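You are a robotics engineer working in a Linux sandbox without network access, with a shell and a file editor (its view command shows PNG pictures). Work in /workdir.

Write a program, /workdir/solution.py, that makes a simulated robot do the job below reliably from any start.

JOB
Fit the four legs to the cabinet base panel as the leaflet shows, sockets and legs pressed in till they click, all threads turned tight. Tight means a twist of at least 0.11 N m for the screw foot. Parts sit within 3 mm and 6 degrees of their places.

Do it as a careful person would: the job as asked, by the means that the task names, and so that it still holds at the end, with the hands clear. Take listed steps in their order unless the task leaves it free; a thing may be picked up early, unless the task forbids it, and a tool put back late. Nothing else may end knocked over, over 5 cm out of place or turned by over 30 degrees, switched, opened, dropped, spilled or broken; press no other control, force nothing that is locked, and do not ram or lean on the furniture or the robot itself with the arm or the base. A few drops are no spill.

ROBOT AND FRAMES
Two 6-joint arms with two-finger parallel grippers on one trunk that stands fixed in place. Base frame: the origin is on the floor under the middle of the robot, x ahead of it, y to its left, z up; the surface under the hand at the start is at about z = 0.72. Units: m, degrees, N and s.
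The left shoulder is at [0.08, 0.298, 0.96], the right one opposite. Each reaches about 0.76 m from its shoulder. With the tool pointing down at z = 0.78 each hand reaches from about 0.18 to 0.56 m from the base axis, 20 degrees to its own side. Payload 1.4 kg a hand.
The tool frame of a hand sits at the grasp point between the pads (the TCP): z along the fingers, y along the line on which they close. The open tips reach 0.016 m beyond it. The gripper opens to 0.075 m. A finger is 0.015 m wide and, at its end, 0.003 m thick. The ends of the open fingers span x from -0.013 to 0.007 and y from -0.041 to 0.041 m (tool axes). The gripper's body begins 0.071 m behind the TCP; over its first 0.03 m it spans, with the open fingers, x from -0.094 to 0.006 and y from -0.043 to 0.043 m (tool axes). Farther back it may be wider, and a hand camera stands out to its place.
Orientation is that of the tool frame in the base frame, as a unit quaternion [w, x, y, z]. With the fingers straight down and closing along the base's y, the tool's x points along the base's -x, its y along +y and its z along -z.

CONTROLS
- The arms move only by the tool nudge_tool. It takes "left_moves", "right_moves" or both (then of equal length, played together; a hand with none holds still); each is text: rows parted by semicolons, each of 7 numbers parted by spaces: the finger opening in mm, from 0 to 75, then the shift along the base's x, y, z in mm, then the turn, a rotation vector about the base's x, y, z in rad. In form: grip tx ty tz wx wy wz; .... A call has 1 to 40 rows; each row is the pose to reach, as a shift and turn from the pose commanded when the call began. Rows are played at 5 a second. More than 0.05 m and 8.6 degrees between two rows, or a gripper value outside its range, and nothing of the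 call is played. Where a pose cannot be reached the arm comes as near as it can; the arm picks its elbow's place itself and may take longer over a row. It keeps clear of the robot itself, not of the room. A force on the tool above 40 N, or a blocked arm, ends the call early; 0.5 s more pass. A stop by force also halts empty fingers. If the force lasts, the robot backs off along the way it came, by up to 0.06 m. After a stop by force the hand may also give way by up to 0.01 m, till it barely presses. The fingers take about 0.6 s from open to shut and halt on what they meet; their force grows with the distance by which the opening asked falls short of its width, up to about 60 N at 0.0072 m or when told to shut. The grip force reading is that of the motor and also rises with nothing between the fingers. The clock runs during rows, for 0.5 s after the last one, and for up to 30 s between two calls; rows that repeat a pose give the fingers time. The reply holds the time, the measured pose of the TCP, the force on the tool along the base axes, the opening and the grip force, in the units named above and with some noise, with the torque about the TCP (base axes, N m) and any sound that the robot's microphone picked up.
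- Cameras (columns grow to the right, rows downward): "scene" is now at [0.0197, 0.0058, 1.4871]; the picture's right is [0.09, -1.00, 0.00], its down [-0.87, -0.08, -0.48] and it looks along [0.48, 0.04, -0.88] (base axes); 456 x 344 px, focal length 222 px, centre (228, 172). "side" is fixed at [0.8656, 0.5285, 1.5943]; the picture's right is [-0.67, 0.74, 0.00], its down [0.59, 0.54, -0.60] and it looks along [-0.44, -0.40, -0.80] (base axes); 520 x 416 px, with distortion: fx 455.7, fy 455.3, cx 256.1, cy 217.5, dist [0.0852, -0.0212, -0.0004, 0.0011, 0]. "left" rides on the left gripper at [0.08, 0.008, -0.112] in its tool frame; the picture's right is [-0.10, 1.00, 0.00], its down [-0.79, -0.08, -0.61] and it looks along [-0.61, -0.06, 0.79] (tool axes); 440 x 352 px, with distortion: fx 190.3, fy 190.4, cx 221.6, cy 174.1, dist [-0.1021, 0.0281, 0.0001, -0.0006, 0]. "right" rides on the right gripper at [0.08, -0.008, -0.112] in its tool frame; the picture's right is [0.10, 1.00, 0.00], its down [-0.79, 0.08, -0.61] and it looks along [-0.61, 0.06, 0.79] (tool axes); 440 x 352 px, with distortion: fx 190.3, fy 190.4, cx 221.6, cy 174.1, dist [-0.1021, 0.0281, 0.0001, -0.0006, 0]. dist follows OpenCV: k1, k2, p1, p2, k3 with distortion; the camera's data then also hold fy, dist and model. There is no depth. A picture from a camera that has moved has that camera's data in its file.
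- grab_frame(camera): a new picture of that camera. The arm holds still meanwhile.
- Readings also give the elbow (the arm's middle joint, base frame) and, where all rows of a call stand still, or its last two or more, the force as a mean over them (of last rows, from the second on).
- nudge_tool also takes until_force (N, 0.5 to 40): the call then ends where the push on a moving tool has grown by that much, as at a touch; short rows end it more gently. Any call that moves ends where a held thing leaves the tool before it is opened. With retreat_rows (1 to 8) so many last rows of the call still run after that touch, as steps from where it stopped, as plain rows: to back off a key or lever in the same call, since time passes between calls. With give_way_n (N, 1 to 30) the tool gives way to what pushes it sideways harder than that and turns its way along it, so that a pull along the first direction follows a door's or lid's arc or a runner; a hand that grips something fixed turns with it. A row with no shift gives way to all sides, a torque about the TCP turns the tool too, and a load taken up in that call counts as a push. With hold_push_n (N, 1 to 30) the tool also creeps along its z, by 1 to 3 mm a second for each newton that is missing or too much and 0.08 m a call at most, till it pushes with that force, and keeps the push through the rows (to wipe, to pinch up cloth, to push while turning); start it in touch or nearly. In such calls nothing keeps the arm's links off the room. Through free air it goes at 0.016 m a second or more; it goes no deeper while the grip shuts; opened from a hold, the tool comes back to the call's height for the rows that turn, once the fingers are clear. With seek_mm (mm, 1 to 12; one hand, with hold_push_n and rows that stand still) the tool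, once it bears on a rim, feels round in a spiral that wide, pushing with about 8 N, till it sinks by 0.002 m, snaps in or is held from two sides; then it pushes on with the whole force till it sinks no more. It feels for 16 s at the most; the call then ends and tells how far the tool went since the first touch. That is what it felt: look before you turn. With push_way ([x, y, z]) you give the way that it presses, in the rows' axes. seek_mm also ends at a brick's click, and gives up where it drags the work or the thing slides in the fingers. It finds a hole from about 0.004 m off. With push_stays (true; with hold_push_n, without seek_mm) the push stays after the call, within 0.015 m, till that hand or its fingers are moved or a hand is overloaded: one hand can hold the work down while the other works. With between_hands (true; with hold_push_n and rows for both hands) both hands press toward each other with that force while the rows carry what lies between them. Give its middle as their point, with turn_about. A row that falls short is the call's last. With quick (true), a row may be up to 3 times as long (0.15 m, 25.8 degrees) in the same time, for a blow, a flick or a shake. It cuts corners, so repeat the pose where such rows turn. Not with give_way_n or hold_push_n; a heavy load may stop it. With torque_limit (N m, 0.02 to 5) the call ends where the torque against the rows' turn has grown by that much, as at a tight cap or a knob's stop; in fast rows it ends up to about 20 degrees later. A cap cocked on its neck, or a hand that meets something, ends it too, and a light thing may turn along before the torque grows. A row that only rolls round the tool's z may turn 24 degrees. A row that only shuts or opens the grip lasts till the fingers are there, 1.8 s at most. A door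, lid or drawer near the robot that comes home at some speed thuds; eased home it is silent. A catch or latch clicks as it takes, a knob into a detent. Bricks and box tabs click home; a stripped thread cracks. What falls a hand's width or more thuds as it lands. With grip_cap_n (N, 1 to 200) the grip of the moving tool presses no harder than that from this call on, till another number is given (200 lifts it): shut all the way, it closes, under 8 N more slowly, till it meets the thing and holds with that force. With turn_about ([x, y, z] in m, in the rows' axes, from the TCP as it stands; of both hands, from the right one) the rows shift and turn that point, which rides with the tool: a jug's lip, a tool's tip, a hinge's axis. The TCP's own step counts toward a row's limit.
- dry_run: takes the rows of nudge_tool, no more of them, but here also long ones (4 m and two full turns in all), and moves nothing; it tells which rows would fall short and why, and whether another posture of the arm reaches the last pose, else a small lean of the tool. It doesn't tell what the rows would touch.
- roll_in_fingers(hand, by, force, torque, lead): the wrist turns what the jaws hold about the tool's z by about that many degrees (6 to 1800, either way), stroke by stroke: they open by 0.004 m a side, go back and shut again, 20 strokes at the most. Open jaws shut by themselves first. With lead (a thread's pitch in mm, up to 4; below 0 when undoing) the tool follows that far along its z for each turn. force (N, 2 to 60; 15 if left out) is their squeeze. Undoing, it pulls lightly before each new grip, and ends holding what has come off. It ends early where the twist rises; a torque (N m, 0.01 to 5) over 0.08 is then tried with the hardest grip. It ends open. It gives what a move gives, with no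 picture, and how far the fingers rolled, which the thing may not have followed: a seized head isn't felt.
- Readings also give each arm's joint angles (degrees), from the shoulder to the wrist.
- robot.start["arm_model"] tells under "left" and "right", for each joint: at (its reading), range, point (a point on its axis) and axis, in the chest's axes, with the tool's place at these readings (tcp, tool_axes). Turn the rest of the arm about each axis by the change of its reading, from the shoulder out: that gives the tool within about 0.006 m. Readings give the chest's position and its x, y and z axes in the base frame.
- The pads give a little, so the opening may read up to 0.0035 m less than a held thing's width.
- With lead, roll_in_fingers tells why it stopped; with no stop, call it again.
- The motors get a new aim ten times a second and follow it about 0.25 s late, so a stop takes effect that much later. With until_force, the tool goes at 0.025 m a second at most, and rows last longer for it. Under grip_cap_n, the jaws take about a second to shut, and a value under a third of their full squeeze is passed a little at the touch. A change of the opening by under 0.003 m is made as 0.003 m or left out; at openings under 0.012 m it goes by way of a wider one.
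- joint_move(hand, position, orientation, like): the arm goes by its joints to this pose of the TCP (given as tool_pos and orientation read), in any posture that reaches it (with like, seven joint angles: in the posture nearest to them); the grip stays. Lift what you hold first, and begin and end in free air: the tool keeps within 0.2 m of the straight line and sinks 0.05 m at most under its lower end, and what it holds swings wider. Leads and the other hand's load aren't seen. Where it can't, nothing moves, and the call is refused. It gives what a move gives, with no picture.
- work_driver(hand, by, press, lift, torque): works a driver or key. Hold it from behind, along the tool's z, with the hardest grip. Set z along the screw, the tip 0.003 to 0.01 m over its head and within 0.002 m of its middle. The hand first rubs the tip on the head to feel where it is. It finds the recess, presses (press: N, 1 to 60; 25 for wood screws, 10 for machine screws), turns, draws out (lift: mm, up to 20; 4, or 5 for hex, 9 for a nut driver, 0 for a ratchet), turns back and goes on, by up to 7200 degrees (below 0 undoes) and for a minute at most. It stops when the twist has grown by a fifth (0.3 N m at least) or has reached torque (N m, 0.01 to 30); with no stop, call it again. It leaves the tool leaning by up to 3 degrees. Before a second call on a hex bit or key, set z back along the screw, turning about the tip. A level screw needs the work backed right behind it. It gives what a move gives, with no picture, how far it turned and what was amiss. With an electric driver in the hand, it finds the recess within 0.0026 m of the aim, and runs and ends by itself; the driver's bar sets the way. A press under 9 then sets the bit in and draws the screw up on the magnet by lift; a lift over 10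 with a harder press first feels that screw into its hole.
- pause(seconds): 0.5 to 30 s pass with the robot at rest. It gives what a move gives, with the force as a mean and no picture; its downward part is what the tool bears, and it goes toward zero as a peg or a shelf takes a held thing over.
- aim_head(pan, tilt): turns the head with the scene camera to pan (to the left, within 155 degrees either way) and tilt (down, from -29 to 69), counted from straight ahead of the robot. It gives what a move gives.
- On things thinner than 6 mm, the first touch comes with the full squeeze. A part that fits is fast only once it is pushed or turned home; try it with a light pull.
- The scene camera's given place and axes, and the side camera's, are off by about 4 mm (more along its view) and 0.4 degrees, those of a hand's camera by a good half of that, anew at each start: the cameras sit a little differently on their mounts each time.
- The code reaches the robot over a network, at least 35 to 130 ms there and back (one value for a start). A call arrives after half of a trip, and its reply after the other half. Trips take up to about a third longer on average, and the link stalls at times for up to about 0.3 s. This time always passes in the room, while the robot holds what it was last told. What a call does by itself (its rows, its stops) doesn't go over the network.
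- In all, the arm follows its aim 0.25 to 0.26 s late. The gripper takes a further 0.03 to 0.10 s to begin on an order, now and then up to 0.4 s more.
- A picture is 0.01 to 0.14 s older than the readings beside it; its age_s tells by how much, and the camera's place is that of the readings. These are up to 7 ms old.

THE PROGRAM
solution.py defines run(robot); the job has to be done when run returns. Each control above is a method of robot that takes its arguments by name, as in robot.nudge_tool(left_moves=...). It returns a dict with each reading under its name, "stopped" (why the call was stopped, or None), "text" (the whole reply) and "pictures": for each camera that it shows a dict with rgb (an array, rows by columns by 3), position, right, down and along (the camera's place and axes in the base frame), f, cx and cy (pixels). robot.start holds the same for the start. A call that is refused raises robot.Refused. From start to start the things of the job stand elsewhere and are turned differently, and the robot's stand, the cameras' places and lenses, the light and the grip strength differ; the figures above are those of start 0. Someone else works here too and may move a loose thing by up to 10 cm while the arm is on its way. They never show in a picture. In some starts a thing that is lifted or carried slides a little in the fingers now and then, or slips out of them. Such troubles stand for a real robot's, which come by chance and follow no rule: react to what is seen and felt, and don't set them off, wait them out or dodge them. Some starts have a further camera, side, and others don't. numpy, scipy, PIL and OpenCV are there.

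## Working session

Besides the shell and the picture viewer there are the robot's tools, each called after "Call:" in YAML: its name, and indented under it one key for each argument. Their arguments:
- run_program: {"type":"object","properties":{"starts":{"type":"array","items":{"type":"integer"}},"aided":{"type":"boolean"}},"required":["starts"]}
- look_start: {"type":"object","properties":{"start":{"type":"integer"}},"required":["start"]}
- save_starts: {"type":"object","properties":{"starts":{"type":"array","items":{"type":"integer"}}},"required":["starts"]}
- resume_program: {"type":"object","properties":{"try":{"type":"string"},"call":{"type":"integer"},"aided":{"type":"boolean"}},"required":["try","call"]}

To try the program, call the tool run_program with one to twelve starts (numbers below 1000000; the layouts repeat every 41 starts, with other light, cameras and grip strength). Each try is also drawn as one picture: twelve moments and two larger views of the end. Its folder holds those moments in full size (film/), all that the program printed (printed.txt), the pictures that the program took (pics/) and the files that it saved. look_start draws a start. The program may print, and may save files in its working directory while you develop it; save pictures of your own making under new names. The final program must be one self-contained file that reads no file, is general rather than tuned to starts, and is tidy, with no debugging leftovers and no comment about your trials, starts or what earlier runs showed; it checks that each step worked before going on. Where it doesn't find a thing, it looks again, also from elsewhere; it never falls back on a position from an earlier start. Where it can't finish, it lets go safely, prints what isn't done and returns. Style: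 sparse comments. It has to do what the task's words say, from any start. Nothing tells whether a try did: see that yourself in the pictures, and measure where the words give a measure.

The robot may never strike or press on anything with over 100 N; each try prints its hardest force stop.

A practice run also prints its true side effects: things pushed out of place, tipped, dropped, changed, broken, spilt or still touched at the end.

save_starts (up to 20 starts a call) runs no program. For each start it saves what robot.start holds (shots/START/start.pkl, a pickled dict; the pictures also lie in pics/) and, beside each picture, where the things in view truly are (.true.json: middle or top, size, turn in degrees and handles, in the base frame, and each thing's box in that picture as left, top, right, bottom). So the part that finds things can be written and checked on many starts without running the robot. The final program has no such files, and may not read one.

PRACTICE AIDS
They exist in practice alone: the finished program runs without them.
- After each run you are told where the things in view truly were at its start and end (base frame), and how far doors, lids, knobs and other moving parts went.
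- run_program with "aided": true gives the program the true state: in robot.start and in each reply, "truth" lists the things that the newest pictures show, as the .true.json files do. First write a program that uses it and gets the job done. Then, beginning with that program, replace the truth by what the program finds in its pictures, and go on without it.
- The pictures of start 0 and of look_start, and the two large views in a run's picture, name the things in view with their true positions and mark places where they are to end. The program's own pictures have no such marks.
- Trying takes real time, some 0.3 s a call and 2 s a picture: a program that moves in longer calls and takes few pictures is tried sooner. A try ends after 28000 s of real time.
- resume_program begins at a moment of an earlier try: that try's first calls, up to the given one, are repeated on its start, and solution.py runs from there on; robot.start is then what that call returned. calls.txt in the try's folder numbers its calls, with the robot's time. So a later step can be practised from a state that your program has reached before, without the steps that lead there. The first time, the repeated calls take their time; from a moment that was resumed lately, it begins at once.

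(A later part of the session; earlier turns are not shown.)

```bash
cd /workdir; cat src/a_geom.py src/b_shapes.py
```

```text
"""Fit four sockets, four legs and four screw feet to the cabinet base panel."""
import cv2
import numpy as np

RAD = np.pi / 180
UP = np.array([0.0, 0.0, 1.0])


# ---------------------------------------------------------------- geometry

def unit(v):
    return v / np.maximum(np.linalg.norm(v, axis=-1, keepdims=True), 1e-12)


def dot(a, b):
    return (a * b).sum(-1)


def turn(w):
    """Rotation matrices of rotation vectors."""
    w = np.asarray(w, float)
    angle = np.linalg.norm(w, axis=-1)[..., None, None]
    k = np.cross(np.eye(3), unit(w)[..., None, :])
    return np.eye(3) + np.sin(angle) * k + (1 - np.cos(angle)) * (k @ k)


def rotvec(R):
    return cv2.Rodrigues(np.ascontiguousarray(R[:3, :3]))[0].ravel()


def frame(R=np.eye(3), p=(0.0, 0.0, 0.0)):
    R, p = np.asarray(R, float), np.asarray(p, float)
    T = np.zeros(np.broadcast_shapes(R.shape[:-2], p.shape[:-1]) + (4, 4))
    T[..., :3, :3], T[..., :3, 3], T[..., 3, 3] = R, p, 1
    return T


def shift(x=0.0, y=0.0, z=0.0):
    return frame(p=np.stack(np.broadcast_arrays(x, y, z), -1))


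def spin(angle, axis=2):
    return frame(turn(np.multiply.outer(angle, np.eye(3)[axis])))


def swing(w, point):
    """Turn by the rotation vector w about a point."""
    R = turn(w)
    return frame(R, point - (R @ np.asarray(point)[..., None])[..., 0])


def inv(T):
    R = np.swapaxes(T[..., :3, :3], -1, -2)
    return frame(R, -(R @ T[..., :3, 3:])[..., 0])


def rotate(T, P):
    return np.asarray(P, float) @ np.swapaxes(T[..., :3, :3], -1, -2)


def carry(T, P):
    P = np.asarray(P, float)
    return rotate(T, P) + (T[..., None, :3, 3] if P.ndim > 1 else T[..., :3, 3])


def nudged(T, x):
    """T shifted by x[:3] and turned in place by x[3:], both in the outer axes."""
    return frame(turn(x[..., 3:]) @ T[..., :3, :3], T[..., :3, 3] + x[..., :3])


def gap(A, B):
    """The six numbers that nudge A onto B."""
    return np.r_[B[:3, 3] - A[:3, 3], rotvec(B[:3, :3] @ A[:3, :3].T)]


def angle_between(a, b):
    return np.arccos(np.clip(dot(unit(a), unit(b)), -1, 1))


def leaning(axis):
    """The least rotation that takes z onto the axis."""
    side = np.cross(UP, axis) + [1e-9, 0, 0]
    return turn(unit(side) * angle_between(UP, axis)[..., None])


def from_quaternion(q):
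    q = unit(np.asarray(q, float))
    return turn(unit(q[1:]) * 2 * np.arctan2(np.linalg.norm(q[1:]), q[0]))


def ring(n):
    a = np.arange(n) * 2 * np.pi / n
    return np.stack([np.cos(a), np.sin(a), 0 * a], 1)


def ball_of_axes(step, most):
    """Directions about step apart, up to the angle most from upright."""
    out = [UP[None]]
    for lean in np.arange(step, most + 1e-6, step):
        around = ring(max(1, round(2 * np.pi * np.sin(lean) / step)))
        out.append(np.sin(lean) * around + np.cos(lean) * UP)
    return np.vstack(out)


class Solid:
    """A cylinder (half has one number) or box (two) between two heights of its own frame."""

    def __init__(self, half, low, high, at=(0.0, 0.0), flare=0.0):
        self.round, self.flare = np.isscalar(half), flare
        self.half = np.array([half, half] if self.round else half, float)
        self.middle = np.array([*at, (low + high) / 2])
        self.size = np.r_[self.half, (high - low) / 2]

    def distance(self, P):
        d = np.abs(P - self.middle)
        if self.round:
            d = np.stack([np.hypot(d[..., 0], d[..., 1]), d[..., 2]], -1) - self.size[1:]
        else:
            d = d - self.size
        return np.linalg.norm(np.maximum(d, 0), axis=-1) + np.minimum(d.max(-1), 0)

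    def hides(self, P, eye, slack=0.0):
        """Whether the solid, shrunk by slack, lies between the points and the eye."""
        o, d, size = P - self.middle, eye - P + 1e-12, self.size - slack
        a, b = (-size - o) / d, (size - o) / d
        near = np.maximum(np.minimum(a, b).max(-1), 0)
        far = np.minimum(np.maximum(a, b).min(-1), 1)
        if self.round:
            o, d = o[..., :2], d[..., :2]
            dd = dot(d, d)
            mid = -dot(o, d) / dd
            reach = mid ** 2 - (dot(o, o) - size[0] ** 2) / dd
            root = np.sqrt(np.maximum(reach, 0))
            near, far = np.maximum(near, mid - root), np.minimum(far, mid + root)
        return near < far

    def corners(self):
        around = ring(16) if self.round else np.array([[1, 1, 0], [1, -1, 0], [-1, -1, 0], [-1, 1, 0]])
        return np.vstack([(around + s * UP) * self.size for s in (-1, 1)]) + self.middle


# ---------------------------------------------------------------- arm model

class Chain:
    """Closed-form kinematics. Joints: heading, shoulder, elbow, pitch, side bend, roll."""

    LIMITS = np.array([[-140, -80, 30, -84, -80, -114], [140, 110, 170, 84, 80, 114]]) * RAD

    def __init__(self, model, chest):
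        point, axis = np.array(model['point']), unit(np.array(model['axis']) + 1e-12)
        at, tcp, axes = np.array(model['at']) * RAD, np.array(model['tcp']), np.array(model['tool_axes'])
        self.base = np.array([point[0, 0], point[0, 1], point[1, 2]]) + chest
        self.offset = np.linalg.norm((point[1] - point[0])[:2])
        upper, fore = point[3] - point[1], point[4] - point[3]
        self.upper, self.fore = np.linalg.norm(upper), np.linalg.norm(fore)
        self.crook = at[3] - angle_between(upper, fore)
        wrist = point[5] + axis[5] * dot(point[6] - point[5], axis[5])
        self.neck = np.linalg.norm(wrist - point[4])
        self.reach = axes @ (tcp - wrist) * [1, 0, 1]

    def forward(self, q):
        """Tool pose, and a point and the axis of each joint."""
        head, shoulder, elbow, pitch, bend, roll = np.moveaxis(q, -1, 0)[..., None]
        out = np.concatenate([np.cos(head), np.sin(head), 0 * head], -1)
        side = np.cross(UP, out)

        def way(a):
            return np.sin(a) * out + np.cos(a) * UP

        s = self.base + self.offset * out
        e = s + self.upper * way(shoulder)
        f = e + self.fore * way(shoulder + elbow - self.crook)
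        d = way(shoulder + elbow + pitch)
        w = f + self.neck * d
        z = np.cos(bend) * d + np.sin(bend) * side
        x0 = np.cross(side, d)
        x = np.cos(roll) * x0 + np.sin(roll) * np.cross(z, x0)
        R = np.stack([x, np.cross(z, x), z], -1)
        points = np.stack([self.base + 0 * s, s, e, f, w, w], -2)
        axes = np.stack([UP + 0 * s, side, side, side, -x0, z], -2)
        return frame(R, w + R @ self.reach), points, axes

    def inverse(self, T):
        R = T[..., :3, :3]
        x, z = R[..., 0], R[..., 2]
        w = T[..., :3, 3] - R @ self.reach - self.base
        out = unit(w * [1, 1, 0])
        side = np.cross(UP, out)
        slope = np.arctan2(-dot(z, out), -z[..., 2]) + np.pi
        r = dot(w, out) - self.offset - self.neck * np.sin(slope)
        h = w[..., 2] - self.neck * np.cos(slope)
        cos = (r * r + h * h - self.upper ** 2 - self.fore ** 2) / (2 * self.upper * self.fore)
        fold = np.arccos(np.clip(cos, -1, 1))
        shoulder = np.arctan2(r, h) - np.arctan2(self.fore * np.sin(fold), self.upper + self.fore * np.cos(fold))
        elbow = fold + self.crook
        x0 = np.cross(side, np.sin(slope)[..., None] * out + np.cos(slope)[..., None] * UP)
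        roll = np.arctan2(dot(x, np.cross(z, x0)), dot(x, x0))
        return np.stack([np.arctan2(w[..., 1], w[..., 0]), shoulder, elbow, slope - shoulder - elbow,
                         np.arcsin(np.clip(dot(z, side), -1, 1)), roll], -1)

    def slack(self, q):
        """Angle to the nearest joint limit; below zero the pose is out of reach."""
        return np.minimum(q - self.LIMITS[0], self.LIMITS[1] - q).min(-1)

    def gravity(self, T, points, axes):
        """Rough weight moment at each joint, N m."""
        centres = [(points[..., 1, :] + points[..., 2, :]) / 2, (points[..., 2, :] + points[..., 3, :]) / 2,
                   points[..., 3, :], points[..., 4, :], carry(T, [-0.03, 0, -0.1])]
        moment = 0
        for k, (weight, centre) in enumerate(zip((13, 10, 5, 4, 8), centres)):
            lever = np.cross(centre[..., None, :] - points, -UP)
            moment = moment + weight * dot(lever, axes) * (np.arange(6) <= k + 1)
        return moment


# ---------------------------------------------------------------- shapes

# How an edge shows: weights of the rise in (grey, red less blue) going outward; zeros for either way.
ANY, DARK_INSIDE, DARK_OUTSIDE, WOOD_INSIDE = (0, 0), (1, 0), (-1, 0), (-0.4, -1)


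def loop(points, z, cap, hole=False):
    """Samples of a closed rim: place, tangent, the normals of its two faces, and whether it rims a hole."""
    P = points + z * UP
    tangent = unit(np.roll(P, -1, 0) - np.roll(P, 1, 0))
    wall = np.cross(tangent, UP) * (-1 if hole else 1)
    return P, tangent, np.tile(cap * UP, (len(P), 1)), wall, np.full(len(P), hole)


def rounded_box(a, b, corner, step):
    fine = ring(720)[:, :2]
    path = np.sign(fine + 1e-9) * [a - corner, b - corner] + corner * fine
    path = np.vstack([path, path[:1]])
    along = np.r_[0, np.cumsum(np.linalg.norm(np.diff(path, axis=0), axis=1))]
    at = np.linspace(0, along[-1], round(along[-1] / step), endpoint=False)
    return np.stack([np.interp(at, along, path[:, 0]), np.interp(at, along, path[:, 1]), 0 * at], 1)


class Shape:
    """A rigid thing with its origin in the middle of its top face and z up."""

    def __init__(self, name, solids, rims, outline):
        self.name, self.solids, self.outline = name, solids, outline
        self.rims = [np.concatenate(column) for column in zip(*rims)]
        self.corners = np.vstack([s.corners() for s in solids])
        self.length = -self.corners[:, 2].min()
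        self.middle = -self.length / 2 * UP
        self.radius = np.linalg.norm(self.corners - self.middle, axis=1).max()

    def distance(self, P):
        return np.min([s.distance(P) for s in self.solids], 0)

    def hides(self, P, eye, slack=0.0):
        return np.any([s.hides(P, eye, slack) for s in self.solids], 0)

    def edges(self, eye):
        """Edge samples seen from eye (..., 3): place, tangent, outward direction, style and weight."""
        eye = eye[..., None, :]
        P, tangent, cap, wall, hole = (a + np.zeros(eye.shape[:-2] + a.shape) for a in self.rims)
        top = dot(cap, unit(eye - P)) > 0.08
        seen = np.where(hole > 0, top, top | (dot(wall, eye - P) > 0))
        bulge = wall + cap * (1 - hole[..., None])
        for s in (s for s in self.solids if s.round and s.size[2] > 0.004):
            n = max(2, round(2 * s.size[2] / 0.0025))
            heights = s.middle + np.outer((np.arange(n) + 0.5) / n * 2 - 1, UP) * s.size
            toward = (eye - s.middle) * [1, 1, 0]
            cos = np.minimum(s.size[0] / np.linalg.norm(toward + 1e-9, axis=-1, keepdims=True), 1)
            for side in (-1, 1):
                out = cos * unit(toward) + side * np.sqrt(1 - cos ** 2) * np.cross(UP, unit(toward)) + 0 * heights
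                flank = heights + (s.size[0] + s.flare * (s.middle[2] + s.size[2] - heights[:, 2:])) * out
                P, tangent = np.concatenate([P, flank], -2), np.concatenate([tangent, UP - s.flare * out], -2)
                bulge, hole = np.concatenate([bulge, out], -2), np.concatenate([hole, 0 * out[..., 0]], -1)
                seen = np.concatenate([seen, (cos < 1)[..., 0] & np.ones(n, bool)], -1)
        ray = unit(eye - P)
        across = np.cross(tangent, ray)
        outward = unit(across) * np.where(dot(across, bulge) < 0, -1, 1)[..., None]
        seen &= ~self.hides(P + 0.0004 * outward * (1 - hole[..., None]) + 0.001 * ray, eye, 0.0003)
        rim = (hole == 0) & ~self.hides(P + 0.001 * outward - 0.2 * ray, eye)
        style = np.where((hole > 0)[..., None], DARK_OUTSIDE, np.where(rim[..., None], self.outline, ANY))
        weight = seen * np.linalg.norm(across, axis=-1) * np.where(rim | (hole > 0), 1, 0.5)
        return P, tangent, outward, style, weight


CUP, CUP_BORE, CUP_DEPTH, PLATE_UNDER, DOWEL = 0.0203, 0.0174, 0.0236, 0.0276, 0.016
FLARE, PA, PB, PC = 0.03, 0.0278, 0.0228, 0.0082
TUBE, TUBE_BORE, LEG_LENGTH = 0.016, 0.0125, 0.085
DISC, DISC_THICK, STEM, FOOT_LENGTH = 0.024, 0.012, 0.010, 0.034


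def make_shapes():
    plate = rounded_box(PA, PB, PC, 0.0025)
    dowels = [(-DOWEL, 0), (DOWEL, 0)]
    socket = Shape(
        'socket',
        [Solid(CUP, -CUP_DEPTH, 0, flare=FLARE), Solid((0.028, 0.018), -PLATE_UNDER, -CUP_DEPTH),
         Solid((0.023, 0.023), -PLATE_UNDER, -CUP_DEPTH)] + [Solid(0.004, -0.038, -PLATE_UNDER, at) for at in dowels],
        [loop(CUP * ring(48), 0, 1), loop(CUP_BORE * ring(40), 0, 1, True), loop(plate, -CUP_DEPTH, 1),
         loop(plate, -PLATE_UNDER, -1)] + [loop(0.004 * ring(10) + [*at, 0], -0.038, -1) for at in dowels],
        DARK_INSIDE)
    leg = Shape(
        'leg', [Solid(TUBE, -LEG_LENGTH, 0)],
        [loop(TUBE * ring(38), 0, 1), loop(TUBE_BORE * ring(30), 0, 1, True), loop(TUBE * ring(38), -LEG_LENGTH, -1)],
        ANY)
    lobes = ring(60) * (DISC - 0.0015 * np.abs(np.sin(np.arange(60) * np.pi / 5)))[:, None]
    foot = Shape(
        'foot', [Solid(DISC - 0.001, -DISC_THICK, 0), Solid(STEM, -FOOT_LENGTH, -DISC_THICK)],
        [loop(lobes, 0, 1), loop(lobes, -DISC_THICK, -1), loop(STEM * ring(28), -FOOT_LENGTH, -1)],
        DARK_INSIDE)
    return socket, leg, foot


SOCKET, LEG, FOOT = make_shapes()


class Slab(Shape):
    """The panel or a parts board, with pairs of dowel holes around the given seats."""

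    def __init__(self, name, half, thick, seats, outline):
        self.half, self.seats = np.array(half), np.array([[*s, 0] for s in seats])
        holes = [loop(0.004 * ring(8) + seat + [d, 0, 0], 0, 1, True) for seat in self.seats for d in (-DOWEL, DOWEL)]
        super().__init__(name, [Solid(half, -thick, 0)], [loop(rounded_box(*half, 0.0002, 0.006), 0, 1)] + holes, outline)

    def edges(self, eye):
        P, tangent, _, wall, hole = self.rims
        style = np.where(hole[:, None], DARK_OUTSIDE, self.outline)
        straight = np.abs(tangent).max(1) > 0.999
        return P, tangent, wall, style, (hole | straight) * 1.0


PANEL = Slab('panel', (0.18, 0.11), 0.018, [(x, y) for x in (-0.13, 0.13) for y in (-0.062, 0.062)], DARK_OUTSIDE)
BOARD = Slab('board', (0.08, 0.13), 0.027, [(-0.04, -0.088), (0.04, -0.088)], WOOD_INSIDE)
BOARD_SLOTS = [(shape, shift(x, y, z)) for x in (-0.04, 0.04)
               for shape, y, z in ((SOCKET, -0.088, PLATE_UNDER), (FOOT, 0, 0.014), (LEG, 0.088, 0.063))]

# A finger in slices, tool axes: z, x of its near and far edge, thickness.
FINGER = np.array([[0.016, 0.004, -0.008, 0.003], [0.004, 0.004, -0.018, 0.006], [-0.010, 0.004, -0.029, 0.011],
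                   [-0.047, 0.004, -0.062, 0.025], [-0.060, 0.004, -0.088, 0.027]])


def finger_edges(opening):
    """The outer and inner outline of both fingers as the hand's camera sees them, in the tool frame."""
    lines = (([5, 4.1, 14], [5, 7.0, -2], 8, 1), ([5, 5.5, -2], [5, 20.9, -40], 16, 1), ([-8, 0.1, 14], [-50, 2.1, -35], 20, -1))
    edges = []
    for side in (-1, 1):
        for first, last, n, outward in lines:
            P = (np.linspace(first, last, n) / 1000 + [0, opening / 2, 0]) * [1, side, 1]
            edges.append((P, unit(np.gradient(P, axis=0)), np.tile([0, outward * side, 0], (n, 1)),
                          np.tile(DARK_INSIDE, (n, 1)), np.ones(n)))
    return [np.concatenate(column) for column in zip(*edges)]


def finger_slices(opening, side, slices=FINGER):
    return np.array([[[x, side * (opening / 2 + y), z] for x in (near, far) for y in (0, thick)]
                     for z, near, far, thick in slices])


def hand_points(opening):
    """Points that outline the fingers, the hand's body, its camera and the wrist."""
    zs = np.array([0.016, 0.010, 0.004, -0.004, -0.012, -0.022, -0.034, -0.047, -0.060])
    slices = np.stack([np.interp(-zs, -FINGER[:, 0], FINGER[:, k]) for k in range(4)], 1)
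    fingers = np.vstack([finger_slices(opening, side, slices) for side in (-1, 1)])
    between = [fingers[:, :2] * f + fingers[:, 2:] * (1 - f) for f in (0.33, 0.67)]
    body = [[x, y, z] for x in (0.006, -0.025, -0.06, -0.094) for y in (-0.05, -0.017, 0.017, 0.05) for z in (-0.06, -0.09)]
    camera = [[x, y, z] for x in (0.066, 0.104) for y in (-0.024, 0, 0.024) for z in (-0.102, -0.14)] + [[0.035, 0, -0.115]]
    wrist = [0.04 * ring(8) + [-0.044, 0, z] for z in (-0.12, -0.16, -0.2)] + [0.045 * ring(6) + [-0.085, 0, -0.14]]
    return np.vstack([a.reshape(-1, 3) for a in (fingers, *between)] + [body, camera] + wrist)


class Body:
    def __init__(self, shape, pose):
        self.shape, self.pose = shape, pose

    @property
    def middle(self):
        return carry(self.pose, self.shape.middle)

    @property
    def axis(self):
        return self.pose[:3, 2]

    def distance(self, P):
        return self.shape.distance((P - self.pose[:3, 3]) @ self.pose[:3, :3])

    def hides(self, P, eye, slack=0.0):
        R, p = self.pose[:3, :3], self.pose[:3, 3]
        return self.shape.hides((P - p) @ R, (eye - p) @ R, slack)

    def edges(self, eye):
        P, tangent, outward, style, weight = self.shape.edges(carry(inv(self.pose), eye))
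        seen = weight > 0.1
        return (carry(self.pose, P[seen]), rotate(self.pose, tangent[seen]), rotate(self.pose, outward[seen]),
                style[seen], weight[seen])
```

```bash
cd /workdir; cat src/c_view.py src/d_calib.py
```

```text
# ---------------------------------------------------------------- pictures

def camera_pose(picture):
    U, _, V = np.linalg.svd(np.array([picture['right'], picture['down'], picture['along']], float).T)
    return frame(U @ V, picture['position'])


def sample(image, q):
    flat = q.reshape(-1, q.shape[-2], 2).astype(np.float32)
    out = cv2.remap(image, flat[..., 0], flat[..., 1], cv2.INTER_CUBIC, borderMode=cv2.BORDER_REPLICATE)
    return out.reshape(q.shape[:-1] + image.shape[2:])


class View:
    """A picture with its camera's pose and the part of it that the gripper leaves free."""

    def __init__(self, picture):
        self.rgb = np.asarray(picture['rgb'], np.float32)[..., :3]
        self.grey = self.rgb.mean(2)
        self.tones = np.dstack([self.grey, self.rgb[..., 0] - self.rgb[..., 2]])
        self.focal = np.array([picture['f'], picture.get('fy', picture['f'])], float)
        self.centre = np.array([picture['cx'], picture['cy']], float)
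        self.dist = np.array(picture.get('dist', np.zeros(5)), float)
        self.pose = camera_pose(picture)
        self.free = np.zeros(self.grey.shape, np.uint8)
        self.free[3:-3, 3:-3] = 1
        self.held = []

    @property
    def eye(self):
        return self.pose[:3, 3]

    def pixels(self, P):
        c = (P - self.eye) @ self.pose[:3, :3]
        x, y = np.moveaxis(np.clip(c[..., :2] / np.maximum(c[..., 2:], 1e-3), -5, 5), -1, 0)
        k1, k2, p1, p2, k3 = self.dist
        r2 = x * x + y * y
        f = 1 + r2 * (k1 + r2 * (k2 + r2 * k3))
        return np.stack([x * f + 2 * p1 * x * y + p2 * (r2 + 2 * x * x),
                         y * f + 2 * p2 * x * y + p1 * (r2 + 2 * y * y)], -1) * self.focal + self.centre

    def shows(self, q):
        u, v = np.moveaxis(np.clip(np.round(q), 0, np.array(self.free.shape[::-1]) - 1).astype(int), -1, 0)
        return self.free[v, u] > 0

    def on_level(self, q, z):
        """Where the rays of these pixels meet a level plane."""
        K = np.array([[self.focal[0], 0, self.centre[0]], [0, self.focal[1], self.centre[1]], [0, 0, 1]])
        flat = cv2.undistortPoints(np.asarray(q, float).reshape(-1, 1, 2), K, self.dist)[:, 0]
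        ray = rotate(self.pose, np.c_[flat, np.ones(len(flat))])
        return self.eye + ray * (z - self.eye[2]) / np.minimum(ray[:, 2:], -1e-3)

    def cover(self, hulls):
        """Mask of the convex hulls of groups of points."""
        mask = np.zeros_like(self.free)
        for P in hulls:
            cv2.fillConvexPoly(mask, cv2.convexHull(np.round(self.pixels(P) * 8).astype(np.int32)), 1, shift=3)
        return mask

    def cover_body(self, body):
        return self.cover([carry(body.pose, s.corners()) for s in body.shape.solids])

    def block_gripper(self, tool, opening):
        hulls = [np.array([[x, y, z] for x in (0.004, -0.094) for y in (-0.052, 0.052) for z in (-0.056, -0.1)])]
        for side in (-1, 1):
            slices = finger_slices(opening, side)
            hulls += [np.vstack(pair) for pair in zip(slices, slices[1:])]
        mask = self.cover([carry(tool, P) for P in hulls])
        mask[np.flatnonzero(mask.any(1)).max() - 40:] = 1
        self.free[cv2.dilate(mask, np.ones((5, 5), np.uint8)) > 0] = 0

    def normals(self, P, tangent, outward):
        q = self.pixels(P)
        n = unit(self.pixels(P + 1e-4 * tangent) - q)[..., ::-1] * [1, -1]
        return q, n * np.where(dot(self.pixels(P + 1e-4 * outward) - q, n) < 0, -1, 1)[..., None]

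    def visible(self, edges, others):
        keep = self.shows(self.pixels(edges[0]))
        for body in others + self.held:
            keep &= ~body.hides(edges[0] + 0.003 * unit(self.eye - edges[0]), self.eye, -0.0005)
        return [a[keep] for a in edges]

    def match(self, edges, reach):
        """Look across each model edge for the one in the picture."""
        P, tangent, outward, style, weight = edges
        if not len(P):
            return Match(self, P, P[:, :2], P[:, :2], weight, weight)
        q, n = self.normals(P, tangent, outward)
        step = 0.25 if reach < 5 else 0.75
        span = round(0.75 / step)
        offsets = np.arange(-round(reach / step) - span, round(reach / step) + span + 1) * step
        line = q[:, None] + n[:, None] * offsets[:, None]
        along = (n[:, ::-1] * [1, -1])[:, None]
        profile = sum(sample(self.tones, line + k * along) for k in (-1, 0, 1)) / 3
        rise, offsets = profile[:, 2 * span:] - profile[:, :-2 * span], offsets[span:-span]
        rise = np.where(style.any(1)[:, None], dot(rise, style[:, None]), np.hypot(rise[..., 0], 0.5 * rise[..., 1]))
        rise = rise / (2 + 0.02 * profile[:, span:-span, 0].min(1, keepdims=True))
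        inner = rise[:, 1:-1]
        peak = (inner >= rise[:, :-2]) & (inner >= rise[:, 2:]) & self.shows(line[:, span + 1:-span - 1])
        merit = peak * np.sqrt(np.maximum(inner, 0)) * (1 - 0.5 * (offsets[1:-1] / reach) ** 2)
        rows, best = np.arange(len(P)), merit.argmax(1) + 1
        a, b, c = (rise[rows, best + k] for k in (-1, 0, 1))
        found = offsets[best] + step * np.clip(0.5 * (a - c) / np.minimum(a - 2 * b + c, -1e-6), -1, 1)
        strength = (merit.max(1) > 0) * np.clip(b / 2 - 0.3, 0, 1)
        return Match(self, P, n, q + n * found[:, None], weight, strength)


class Match:
    def __init__(self, view, P, normal, target, weight, strength):
        self.view, self.P, self.normal, self.target = view, P, normal, target
        self.weight, self.strength = weight, strength

    def misses(self, P):
        return dot(self.view.pixels(P) - self.target, self.normal)

    def linear(self, P, pivot, scale):
        """Misses in pixels, their slopes for a nudge of the points about the pivot, and robust weights."""
        miss = self.misses(P)
        slope = np.stack([self.misses(P + 1e-5 * e) - miss for e in np.eye(3)], 1) / 1e-5
        weight = self.weight * self.strength / (1 + (miss / scale) ** 2) ** 2
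        return miss, np.c_[slope, np.cross(P - pivot, slope)], weight

    def support(self, scale=0.8):
        """Summed weight of the samples that lie on an edge, and of all of them."""
        on = self.strength * np.exp(-0.5 * (self.misses(self.P) / scale) ** 2)
        return np.array([dot(self.weight, on), self.weight.sum()])


EDGE_NOISE = 0.9


def fit_body(body, views, others, prior=None, reaches=(4, 3, 2, 2)):
    """Move the body onto its edges in the views. prior(pose) gives misses in units of their spread."""
    start = body.pose
    prior = prior or (lambda pose: gap(start, pose) / np.repeat([0.01, 0.4], 3))
    for reach in reaches:
        matches = [v.match(v.visible(body.edges(v.eye), others), reach) for v in views]
        local = [carry(inv(body.pose), m.P) for m in matches]
        for scale in (reach / 1.5, reach / 2.5):
            miss = prior(body.pose)
            J = np.stack([prior(nudged(body.pose, 1e-5 * e)) - miss for e in np.eye(6)], 1) / 1e-5
            H, g = J.T @ J + np.diag([1e3] * 3 + [3] * 3), J.T @ miss
            for m, P in zip(matches, local):
                miss, J, w = m.linear(carry(body.pose, P), body.pose[:3, 3], scale)
                H, g = H + J.T @ (J * w[:, None]) / EDGE_NOISE ** 2, g + J.T @ (w * miss) / EDGE_NOISE ** 2
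            body.pose = nudged(body.pose, -np.linalg.solve(H, g))
    return support(body, views, others)


def support(body, views, others):
    return sum(v.match(v.visible(body.edges(v.eye), others), 2).support() for v in views)


def true_mount(picture, mount, opening):
    """The camera's pose in the tool frame, corrected by where it sees the fingers."""
    view, (P, *rest) = View(picture), finger_edges(opening)
    view.pose, offset = mount, np.zeros(3)
    for reach in (10, 7, 4, 3, 2):
        match = view.match([P + offset] + rest, reach)
        for scale in (reach / 1.5, reach / 3):
            miss, J, w = match.linear(P + offset, offset, scale)
            J = J[:, :3]
            offset -= np.linalg.solve(J.T @ (J * w[:, None]) + np.eye(3) / 0.004 ** 2, J.T @ (w * miss) + offset / 0.004 ** 2)
    return shift(*-offset) @ mount


def edge_maps(view, blur):
    """For 16 directions, how well each pixel passes for a signed edge, then for an edge of either sign."""
    tones = cv2.GaussianBlur(view.tones, (0, 0), blur)
    gx, gy = (cv2.Sobel(tones, cv2.CV_32F, *d) / 8 for d in ((1, 0), (0, 1)))
    floor = (1 + 0.015 * tones[..., 0]) ** 2
    grey = np.sqrt(gx[..., 0] ** 2 + gy[..., 0] ** 2 + floor)
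    both = np.sqrt(grey ** 2 + 0.25 * (gx[..., 1] ** 2 + gy[..., 1] ** 2))
    signed, either = [], []
    for c, s, _ in ring(16):
        rise = c * gx + s * gy
        signed.append(np.maximum(rise[..., 0] / grey, 0) ** 4)
        either.append((np.hypot(rise[..., 0], 0.5 * rise[..., 1]) / both) ** 4)
    maps = np.array(signed + either, np.float32) - np.repeat([0.25, 0.3], 16).astype(np.float32)[:, None, None]
    return maps * view.free


def search_body(shape, rotations, views, others, middle, extent, keep):
    """Try the shape in all these rotations with its middle around a point; the best distinct poses."""
    steps = [np.arange(-e, e + 1e-6, 0.002) for e in extent]
    places = middle + np.stack(np.meshgrid(*steps), -1).reshape(-1, 3)
    poses = frame(rotations, middle - rotations @ shape.middle)
    total = np.zeros((len(poses), len(places)), np.float32)
    for view in views:
        if not hasattr(view, 'maps'):
            view.maps = edge_maps(view, 1.0)
        scale = view.focal[0] / np.linalg.norm(middle - view.eye)
        cell = max(1, round(0.002 * scale))
        slide = np.round((view.pixels(places) - view.pixels(middle)) / cell).astype(int)
        low, size = slide.min(0), np.ptp(slide, axis=0) + 1
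        P, tangent, outward, style, weight = shape.edges(carry(inv(poses), view.eye))
        best = np.argsort(-weight * (1 + np.arange(weight.shape[1]) % 2), 1)[:, :int((weight > 0).sum(1).max() * 0.6)]
        P, tangent, outward, style, weight = (a[np.arange(len(poses))[:, None], best]
                                              for a in (P, tangent, outward, style, weight))
        P = carry(poses, P)
        q, n = view.normals(P, rotate(poses, tangent), rotate(poses, outward))
        for body in others + view.held:
            if body.distance(middle) < 0.08:
                weight = weight * ~body.hides(P, view.eye, 0.004)
        heading = np.arctan2(n[..., 1], n[..., 0]) + np.pi * (style[..., 0] < 0)
        kind = np.round(heading / (np.pi / 8)).astype(int) % 16 + 16 * ~style.any(-1)
        pad = 40 + int(np.abs(slide).max())
        maps = np.pad(view.maps[:, ::cell, ::cell], ((0, 0), (pad, pad), (pad, pad)))
        windows = np.lib.stride_tricks.sliding_window_view(maps, size[::-1], (1, 2))
        at = np.clip(np.round(q / cell).astype(int) + low + pad, 0, np.array(windows.shape[2:0:-1]) - 1)
        index = (slide[:, 1] - low[1]) * size[0] + slide[:, 0] - low[0]
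        for i, w in enumerate(weight.astype(np.float32)):
            total[i] += (w @ windows[kind[i], at[i, :, 1], at[i, :, 0]].reshape(len(w), -1))[index]
    poses[:, :3, 3] += places[total.argmax(1)] - middle
    found = []
    for i in np.argsort(-total.max(1)):
        if all(unlike(shape, poses[i], other.pose) for other in found):
            found.append(Body(shape, poses[i]))
        if len(found) == keep:
            break
    return found


def unlike(shape, A, B, distance=0.008, angle=20 * RAD):
    twisted = shape is SOCKET and abs(dot(A[:3, 0], B[:3, 0])) < np.cos(1.3 * angle)
    return twisted or np.linalg.norm(A[:3, 3] - B[:3, 3]) > distance or angle_between(A[:3, 2], B[:3, 2]) > angle


# ---------------------------------------------------------------- calibration

class Calibration:
    """One Gaussian estimate of the table's height, the three slabs' places and the errors of head and arms.

    An arm's error is: mount (6), joint offsets (6), sag (6), tool (6) and a rest that fades as it moves (6).
    """

    HEAD, ARMS = slice(10, 16), {'left': slice(16, 46), 'right': slice(46, 76)}
    REST = np.repeat([0.0008, 0.15 * RAD], 3)
    SHAPES = (PANEL, BOARD, BOARD)

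    def __init__(self, table):
        arm = np.r_[np.repeat([0.003, 0.7 * RAD], 3), np.array([0.6, 0.6, 0.8, 3, 3, 3]) * RAD,
                    np.array([0.05, 0.1, 0.15, 0.5, 0.5, 0.5]) * RAD, np.repeat([0.0015, 0.3 * RAD], 3), self.REST]
        spread = np.r_[0.002, np.zeros(9), np.repeat([0.004, 0.4 * RAD], 3), arm, arm]
        self.x, self.cov = np.zeros(76), np.diag(spread ** 2)
        self.x[0] = table
        self.known = [False] * 3

    @property
    def table(self):
        return self.x[0]

    def slab(self, i):
        x, y, yaw = self.x[1 + 3 * i:4 + 3 * i]
        return Body(self.SHAPES[i], shift(x, y, self.table + self.SHAPES[i].length) @ spin(yaw))

    def slabs(self):
        return [self.slab(i) for i in range(3) if self.known[i]]

    def loosen(self, i, distance, angle):
        k = np.arange(1 + 3 * i, 4 + 3 * i)
        self.cov[k, k] += np.array([distance, distance, angle]) ** 2

    def place_slab(self, i, place):
        self.x[1 + 3 * i:4 + 3 * i], self.known[i] = place, True
        self.loosen(i, 0.008, 3 * RAD)

    def fade(self, side, travel):
        k = np.arange(self.ARMS[side].stop - 6, self.ARMS[side].stop)
        keep = np.exp(-travel / 0.15)
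        self.x[k] *= keep
        self.cov[k] *= keep
        self.cov[:, k] *= keep
        self.cov[k, k] += (1 - keep ** 2) * self.REST ** 2

    def jolt(self, side, times=2):
        """Allow for the arm having been bent by a load."""
        k = np.arange(self.ARMS[side].stop - 6, self.ARMS[side].stop)
        self.cov[k, k] += (times * self.REST) ** 2

    def true_pose(self, side, chain, read):
        e = self.x[self.ARMS[side]]
        _, points, axes = chain.forward(chain.inverse(read))
        slip = e[6:12] + e[12:18] * chain.gravity(read, points, axes)
        links = swing(axes * slip[..., None], points)
        T = read @ nudged(np.eye(4), e[18:24])
        for i in range(5, -1, -1):
            T = links[..., i, :, :] @ T
        return nudged(shift(*e[:3]) @ swing(e[3:6], chain.base) @ T, e[24:])

    def read_pose(self, side, chain, true):
        read = true
        for _ in range(3):
            read = true @ inv(self.true_pose(side, chain, read)) @ read
        return read

    def arm_slopes(self, side, chain, read, pivot):
        """How the state nudges the hand about the pivot."""
        def about(points, axes):
            return np.c_[np.cross(axes, pivot - points), axes].T

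        _, points, axes = chain.forward(chain.inverse(read))
        R, p, eye, slide = read[:3, :3].T, read[:3, 3], np.eye(3), np.eye(6)[:, :3]
        joints = about(points, axes)
        slopes = np.zeros((6, 76))
        slopes[:, self.ARMS[side]] = np.c_[slide, about(chain.base, eye), joints, joints * chain.gravity(read, points, axes),
                                           slide @ R.T, about(p, R), slide, about(p, eye)]
        return slopes

    def absorb(self, view, locate, slopes, others):
        """Fit the slabs' edges in a view. locate() poses the view from the state. Gives each slab's support."""
        def slab_slopes(i):
            moves = np.zeros((6, 76))
            moves[2, 0] = moves[0, 1 + 3 * i] = moves[1, 2 + 3 * i] = moves[5, 3 + 3 * i] = 1
            moves[:3, 3 + 3 * i] = np.cross(UP, pivot - self.slab(i).pose[:3, 3])
            return moves - slopes

        def matched(i, reach):
            edges = view.visible(self.slab(i).edges(view.eye), others + [self.slab(k) for k in used if k != i])
            if reach > 5:
                edges = [a[np.abs(carry(inv(self.slab(i).pose), edges[0])[:, :2] / self.SHAPES[i].half).max(1) > 0.99]
                         for a in edges]
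            return view.match(edges, reach)

        def descend(start, reaches):
            self.x = start
            for reach in reaches:
                locate()
                matches = {i: matched(i, reach) for i in used}
                local = {i: carry(inv(self.slab(i).pose), matches[i].P) for i in used}
                for scale in (reach / 2, reach / 4):
                    H, g = np.zeros((76, 76)), np.zeros(76)
                    for i, m in matches.items():
                        miss, J, w = m.linear(carry(self.slab(i).pose, local[i]), pivot, scale)
                        J, w = J @ slab_slopes(i), w / max(EDGE_NOISE, scale) ** 2
                        H, g = H + J.T @ (J * w[:, None]), g + J.T @ (w * (J @ (self.x - prior) - miss))
                    cov = np.linalg.solve(np.eye(76) + self.cov @ H, self.cov)
                    self.x = prior + cov @ g
                    locate()
            held = {i: matched(i, 2).support() for i in used}
            return sum(held.values()), held, self.x, (cov + cov.T) / 2

        prior, pivot = self.x.copy(), view.eye.copy()
        used = [i for i in range(3) if self.known[i]]
        doubt = {}
        for i in used:
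            m = matched(i, 2)
            J = m.linear(m.P, pivot, 1)[1] @ slab_slopes(i)
            if len(J) > 10:
                doubt[i] = np.sqrt(np.percentile(dot(J @ self.cov, J), 80))
        used = list(doubt)
        while used:
            widest = np.clip(3 * max(doubt[i] for i in used), 3, 27)
            reaches = [r for r in widest * 0.6 ** np.arange(6) if r > 2.5] + [2, 2]
            best = descend(prior, reaches)
            for k in range(8 if widest > 6 else 0):
                if best[0][0] < 0.7 * best[0][1]:
                    guess = np.random.default_rng(k).multivariate_normal(prior, self.cov, check_valid='ignore')
                    best = max(best, descend(guess, reaches), key=lambda b: b[0][0])
            share = {i: on / (total + 1e-6) for i, (on, total) in best[1].items()}
            worst = min(used, key=share.get)
            if share[worst] > 0.4:
                self.x, self.cov = best[2:]
                locate()
                return {i: best[1].get(i, doubt[i]) for i in doubt}
            used.remove(worst)
            doubt[worst] = best[1][worst]
        self.x = prior
        locate()
        return doubt


def find_slabs(view, table):
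    """Place and heading of the panel and the two boards in a picture of the whole table."""
    def best(shape, tone, taken):
        cell, centre = 0.004, np.array([0.48, 0.0])
        grid = np.stack(np.meshgrid(*[np.arange(-0.8, 0.8, cell)] * 2, indexing='ij'), -1)
        a, b = np.round(shape.half / cell).astype(int)
        found = (-np.inf, None)
        for yaw in np.arange(0, 180, 3) * RAD:
            P = grid @ turn(yaw * UP)[:2, :2].T + centre
            top = sample(tone, view.pixels(np.dstack([P, np.full(P.shape[:2], table + shape.length)])))
            along = [cv2.blur(top, (2 * b - 3, 2)), cv2.blur(top, (2, 2 * a - 3))]
            sides = np.array([np.roll(along[k], -s * (h - 2), k) - np.roll(along[k], -s * (h + 2), k)
                              for k, h in enumerate((a, b)) for s in (-1, 1)])
            score = np.sqrt(np.maximum(sides, 0)).sum(0) + 0.05 * cv2.blur(top, (2 * b, 2 * a))
            score[(np.abs(P - centre) > [0.22, 0.66]).any(-1)] = -np.inf
            for place in taken:
                score[np.linalg.norm(P - place[:2], axis=-1) < 0.17] = -np.inf
            k = np.unravel_index(score.argmax(), score.shape)
            found = max(found, (score[k], np.r_[P[k], yaw]), key=lambda f: f[0])
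        return found[1]

    colour = view.rgb.max(2) - view.rgb.min(2)
    places = [best(PANEL, view.grey - colour, [])]
    for _ in range(2):
        place = best(BOARD, view.tones[..., 1], places)
        if dot(place[:2] - places[0][:2], np.array([-np.sin(place[2]), np.cos(place[2])])) < 0:
            place[2] += np.pi
        places.append(place)
    return places[:1] + sorted(places[1:], key=lambda place: -place[1])
```

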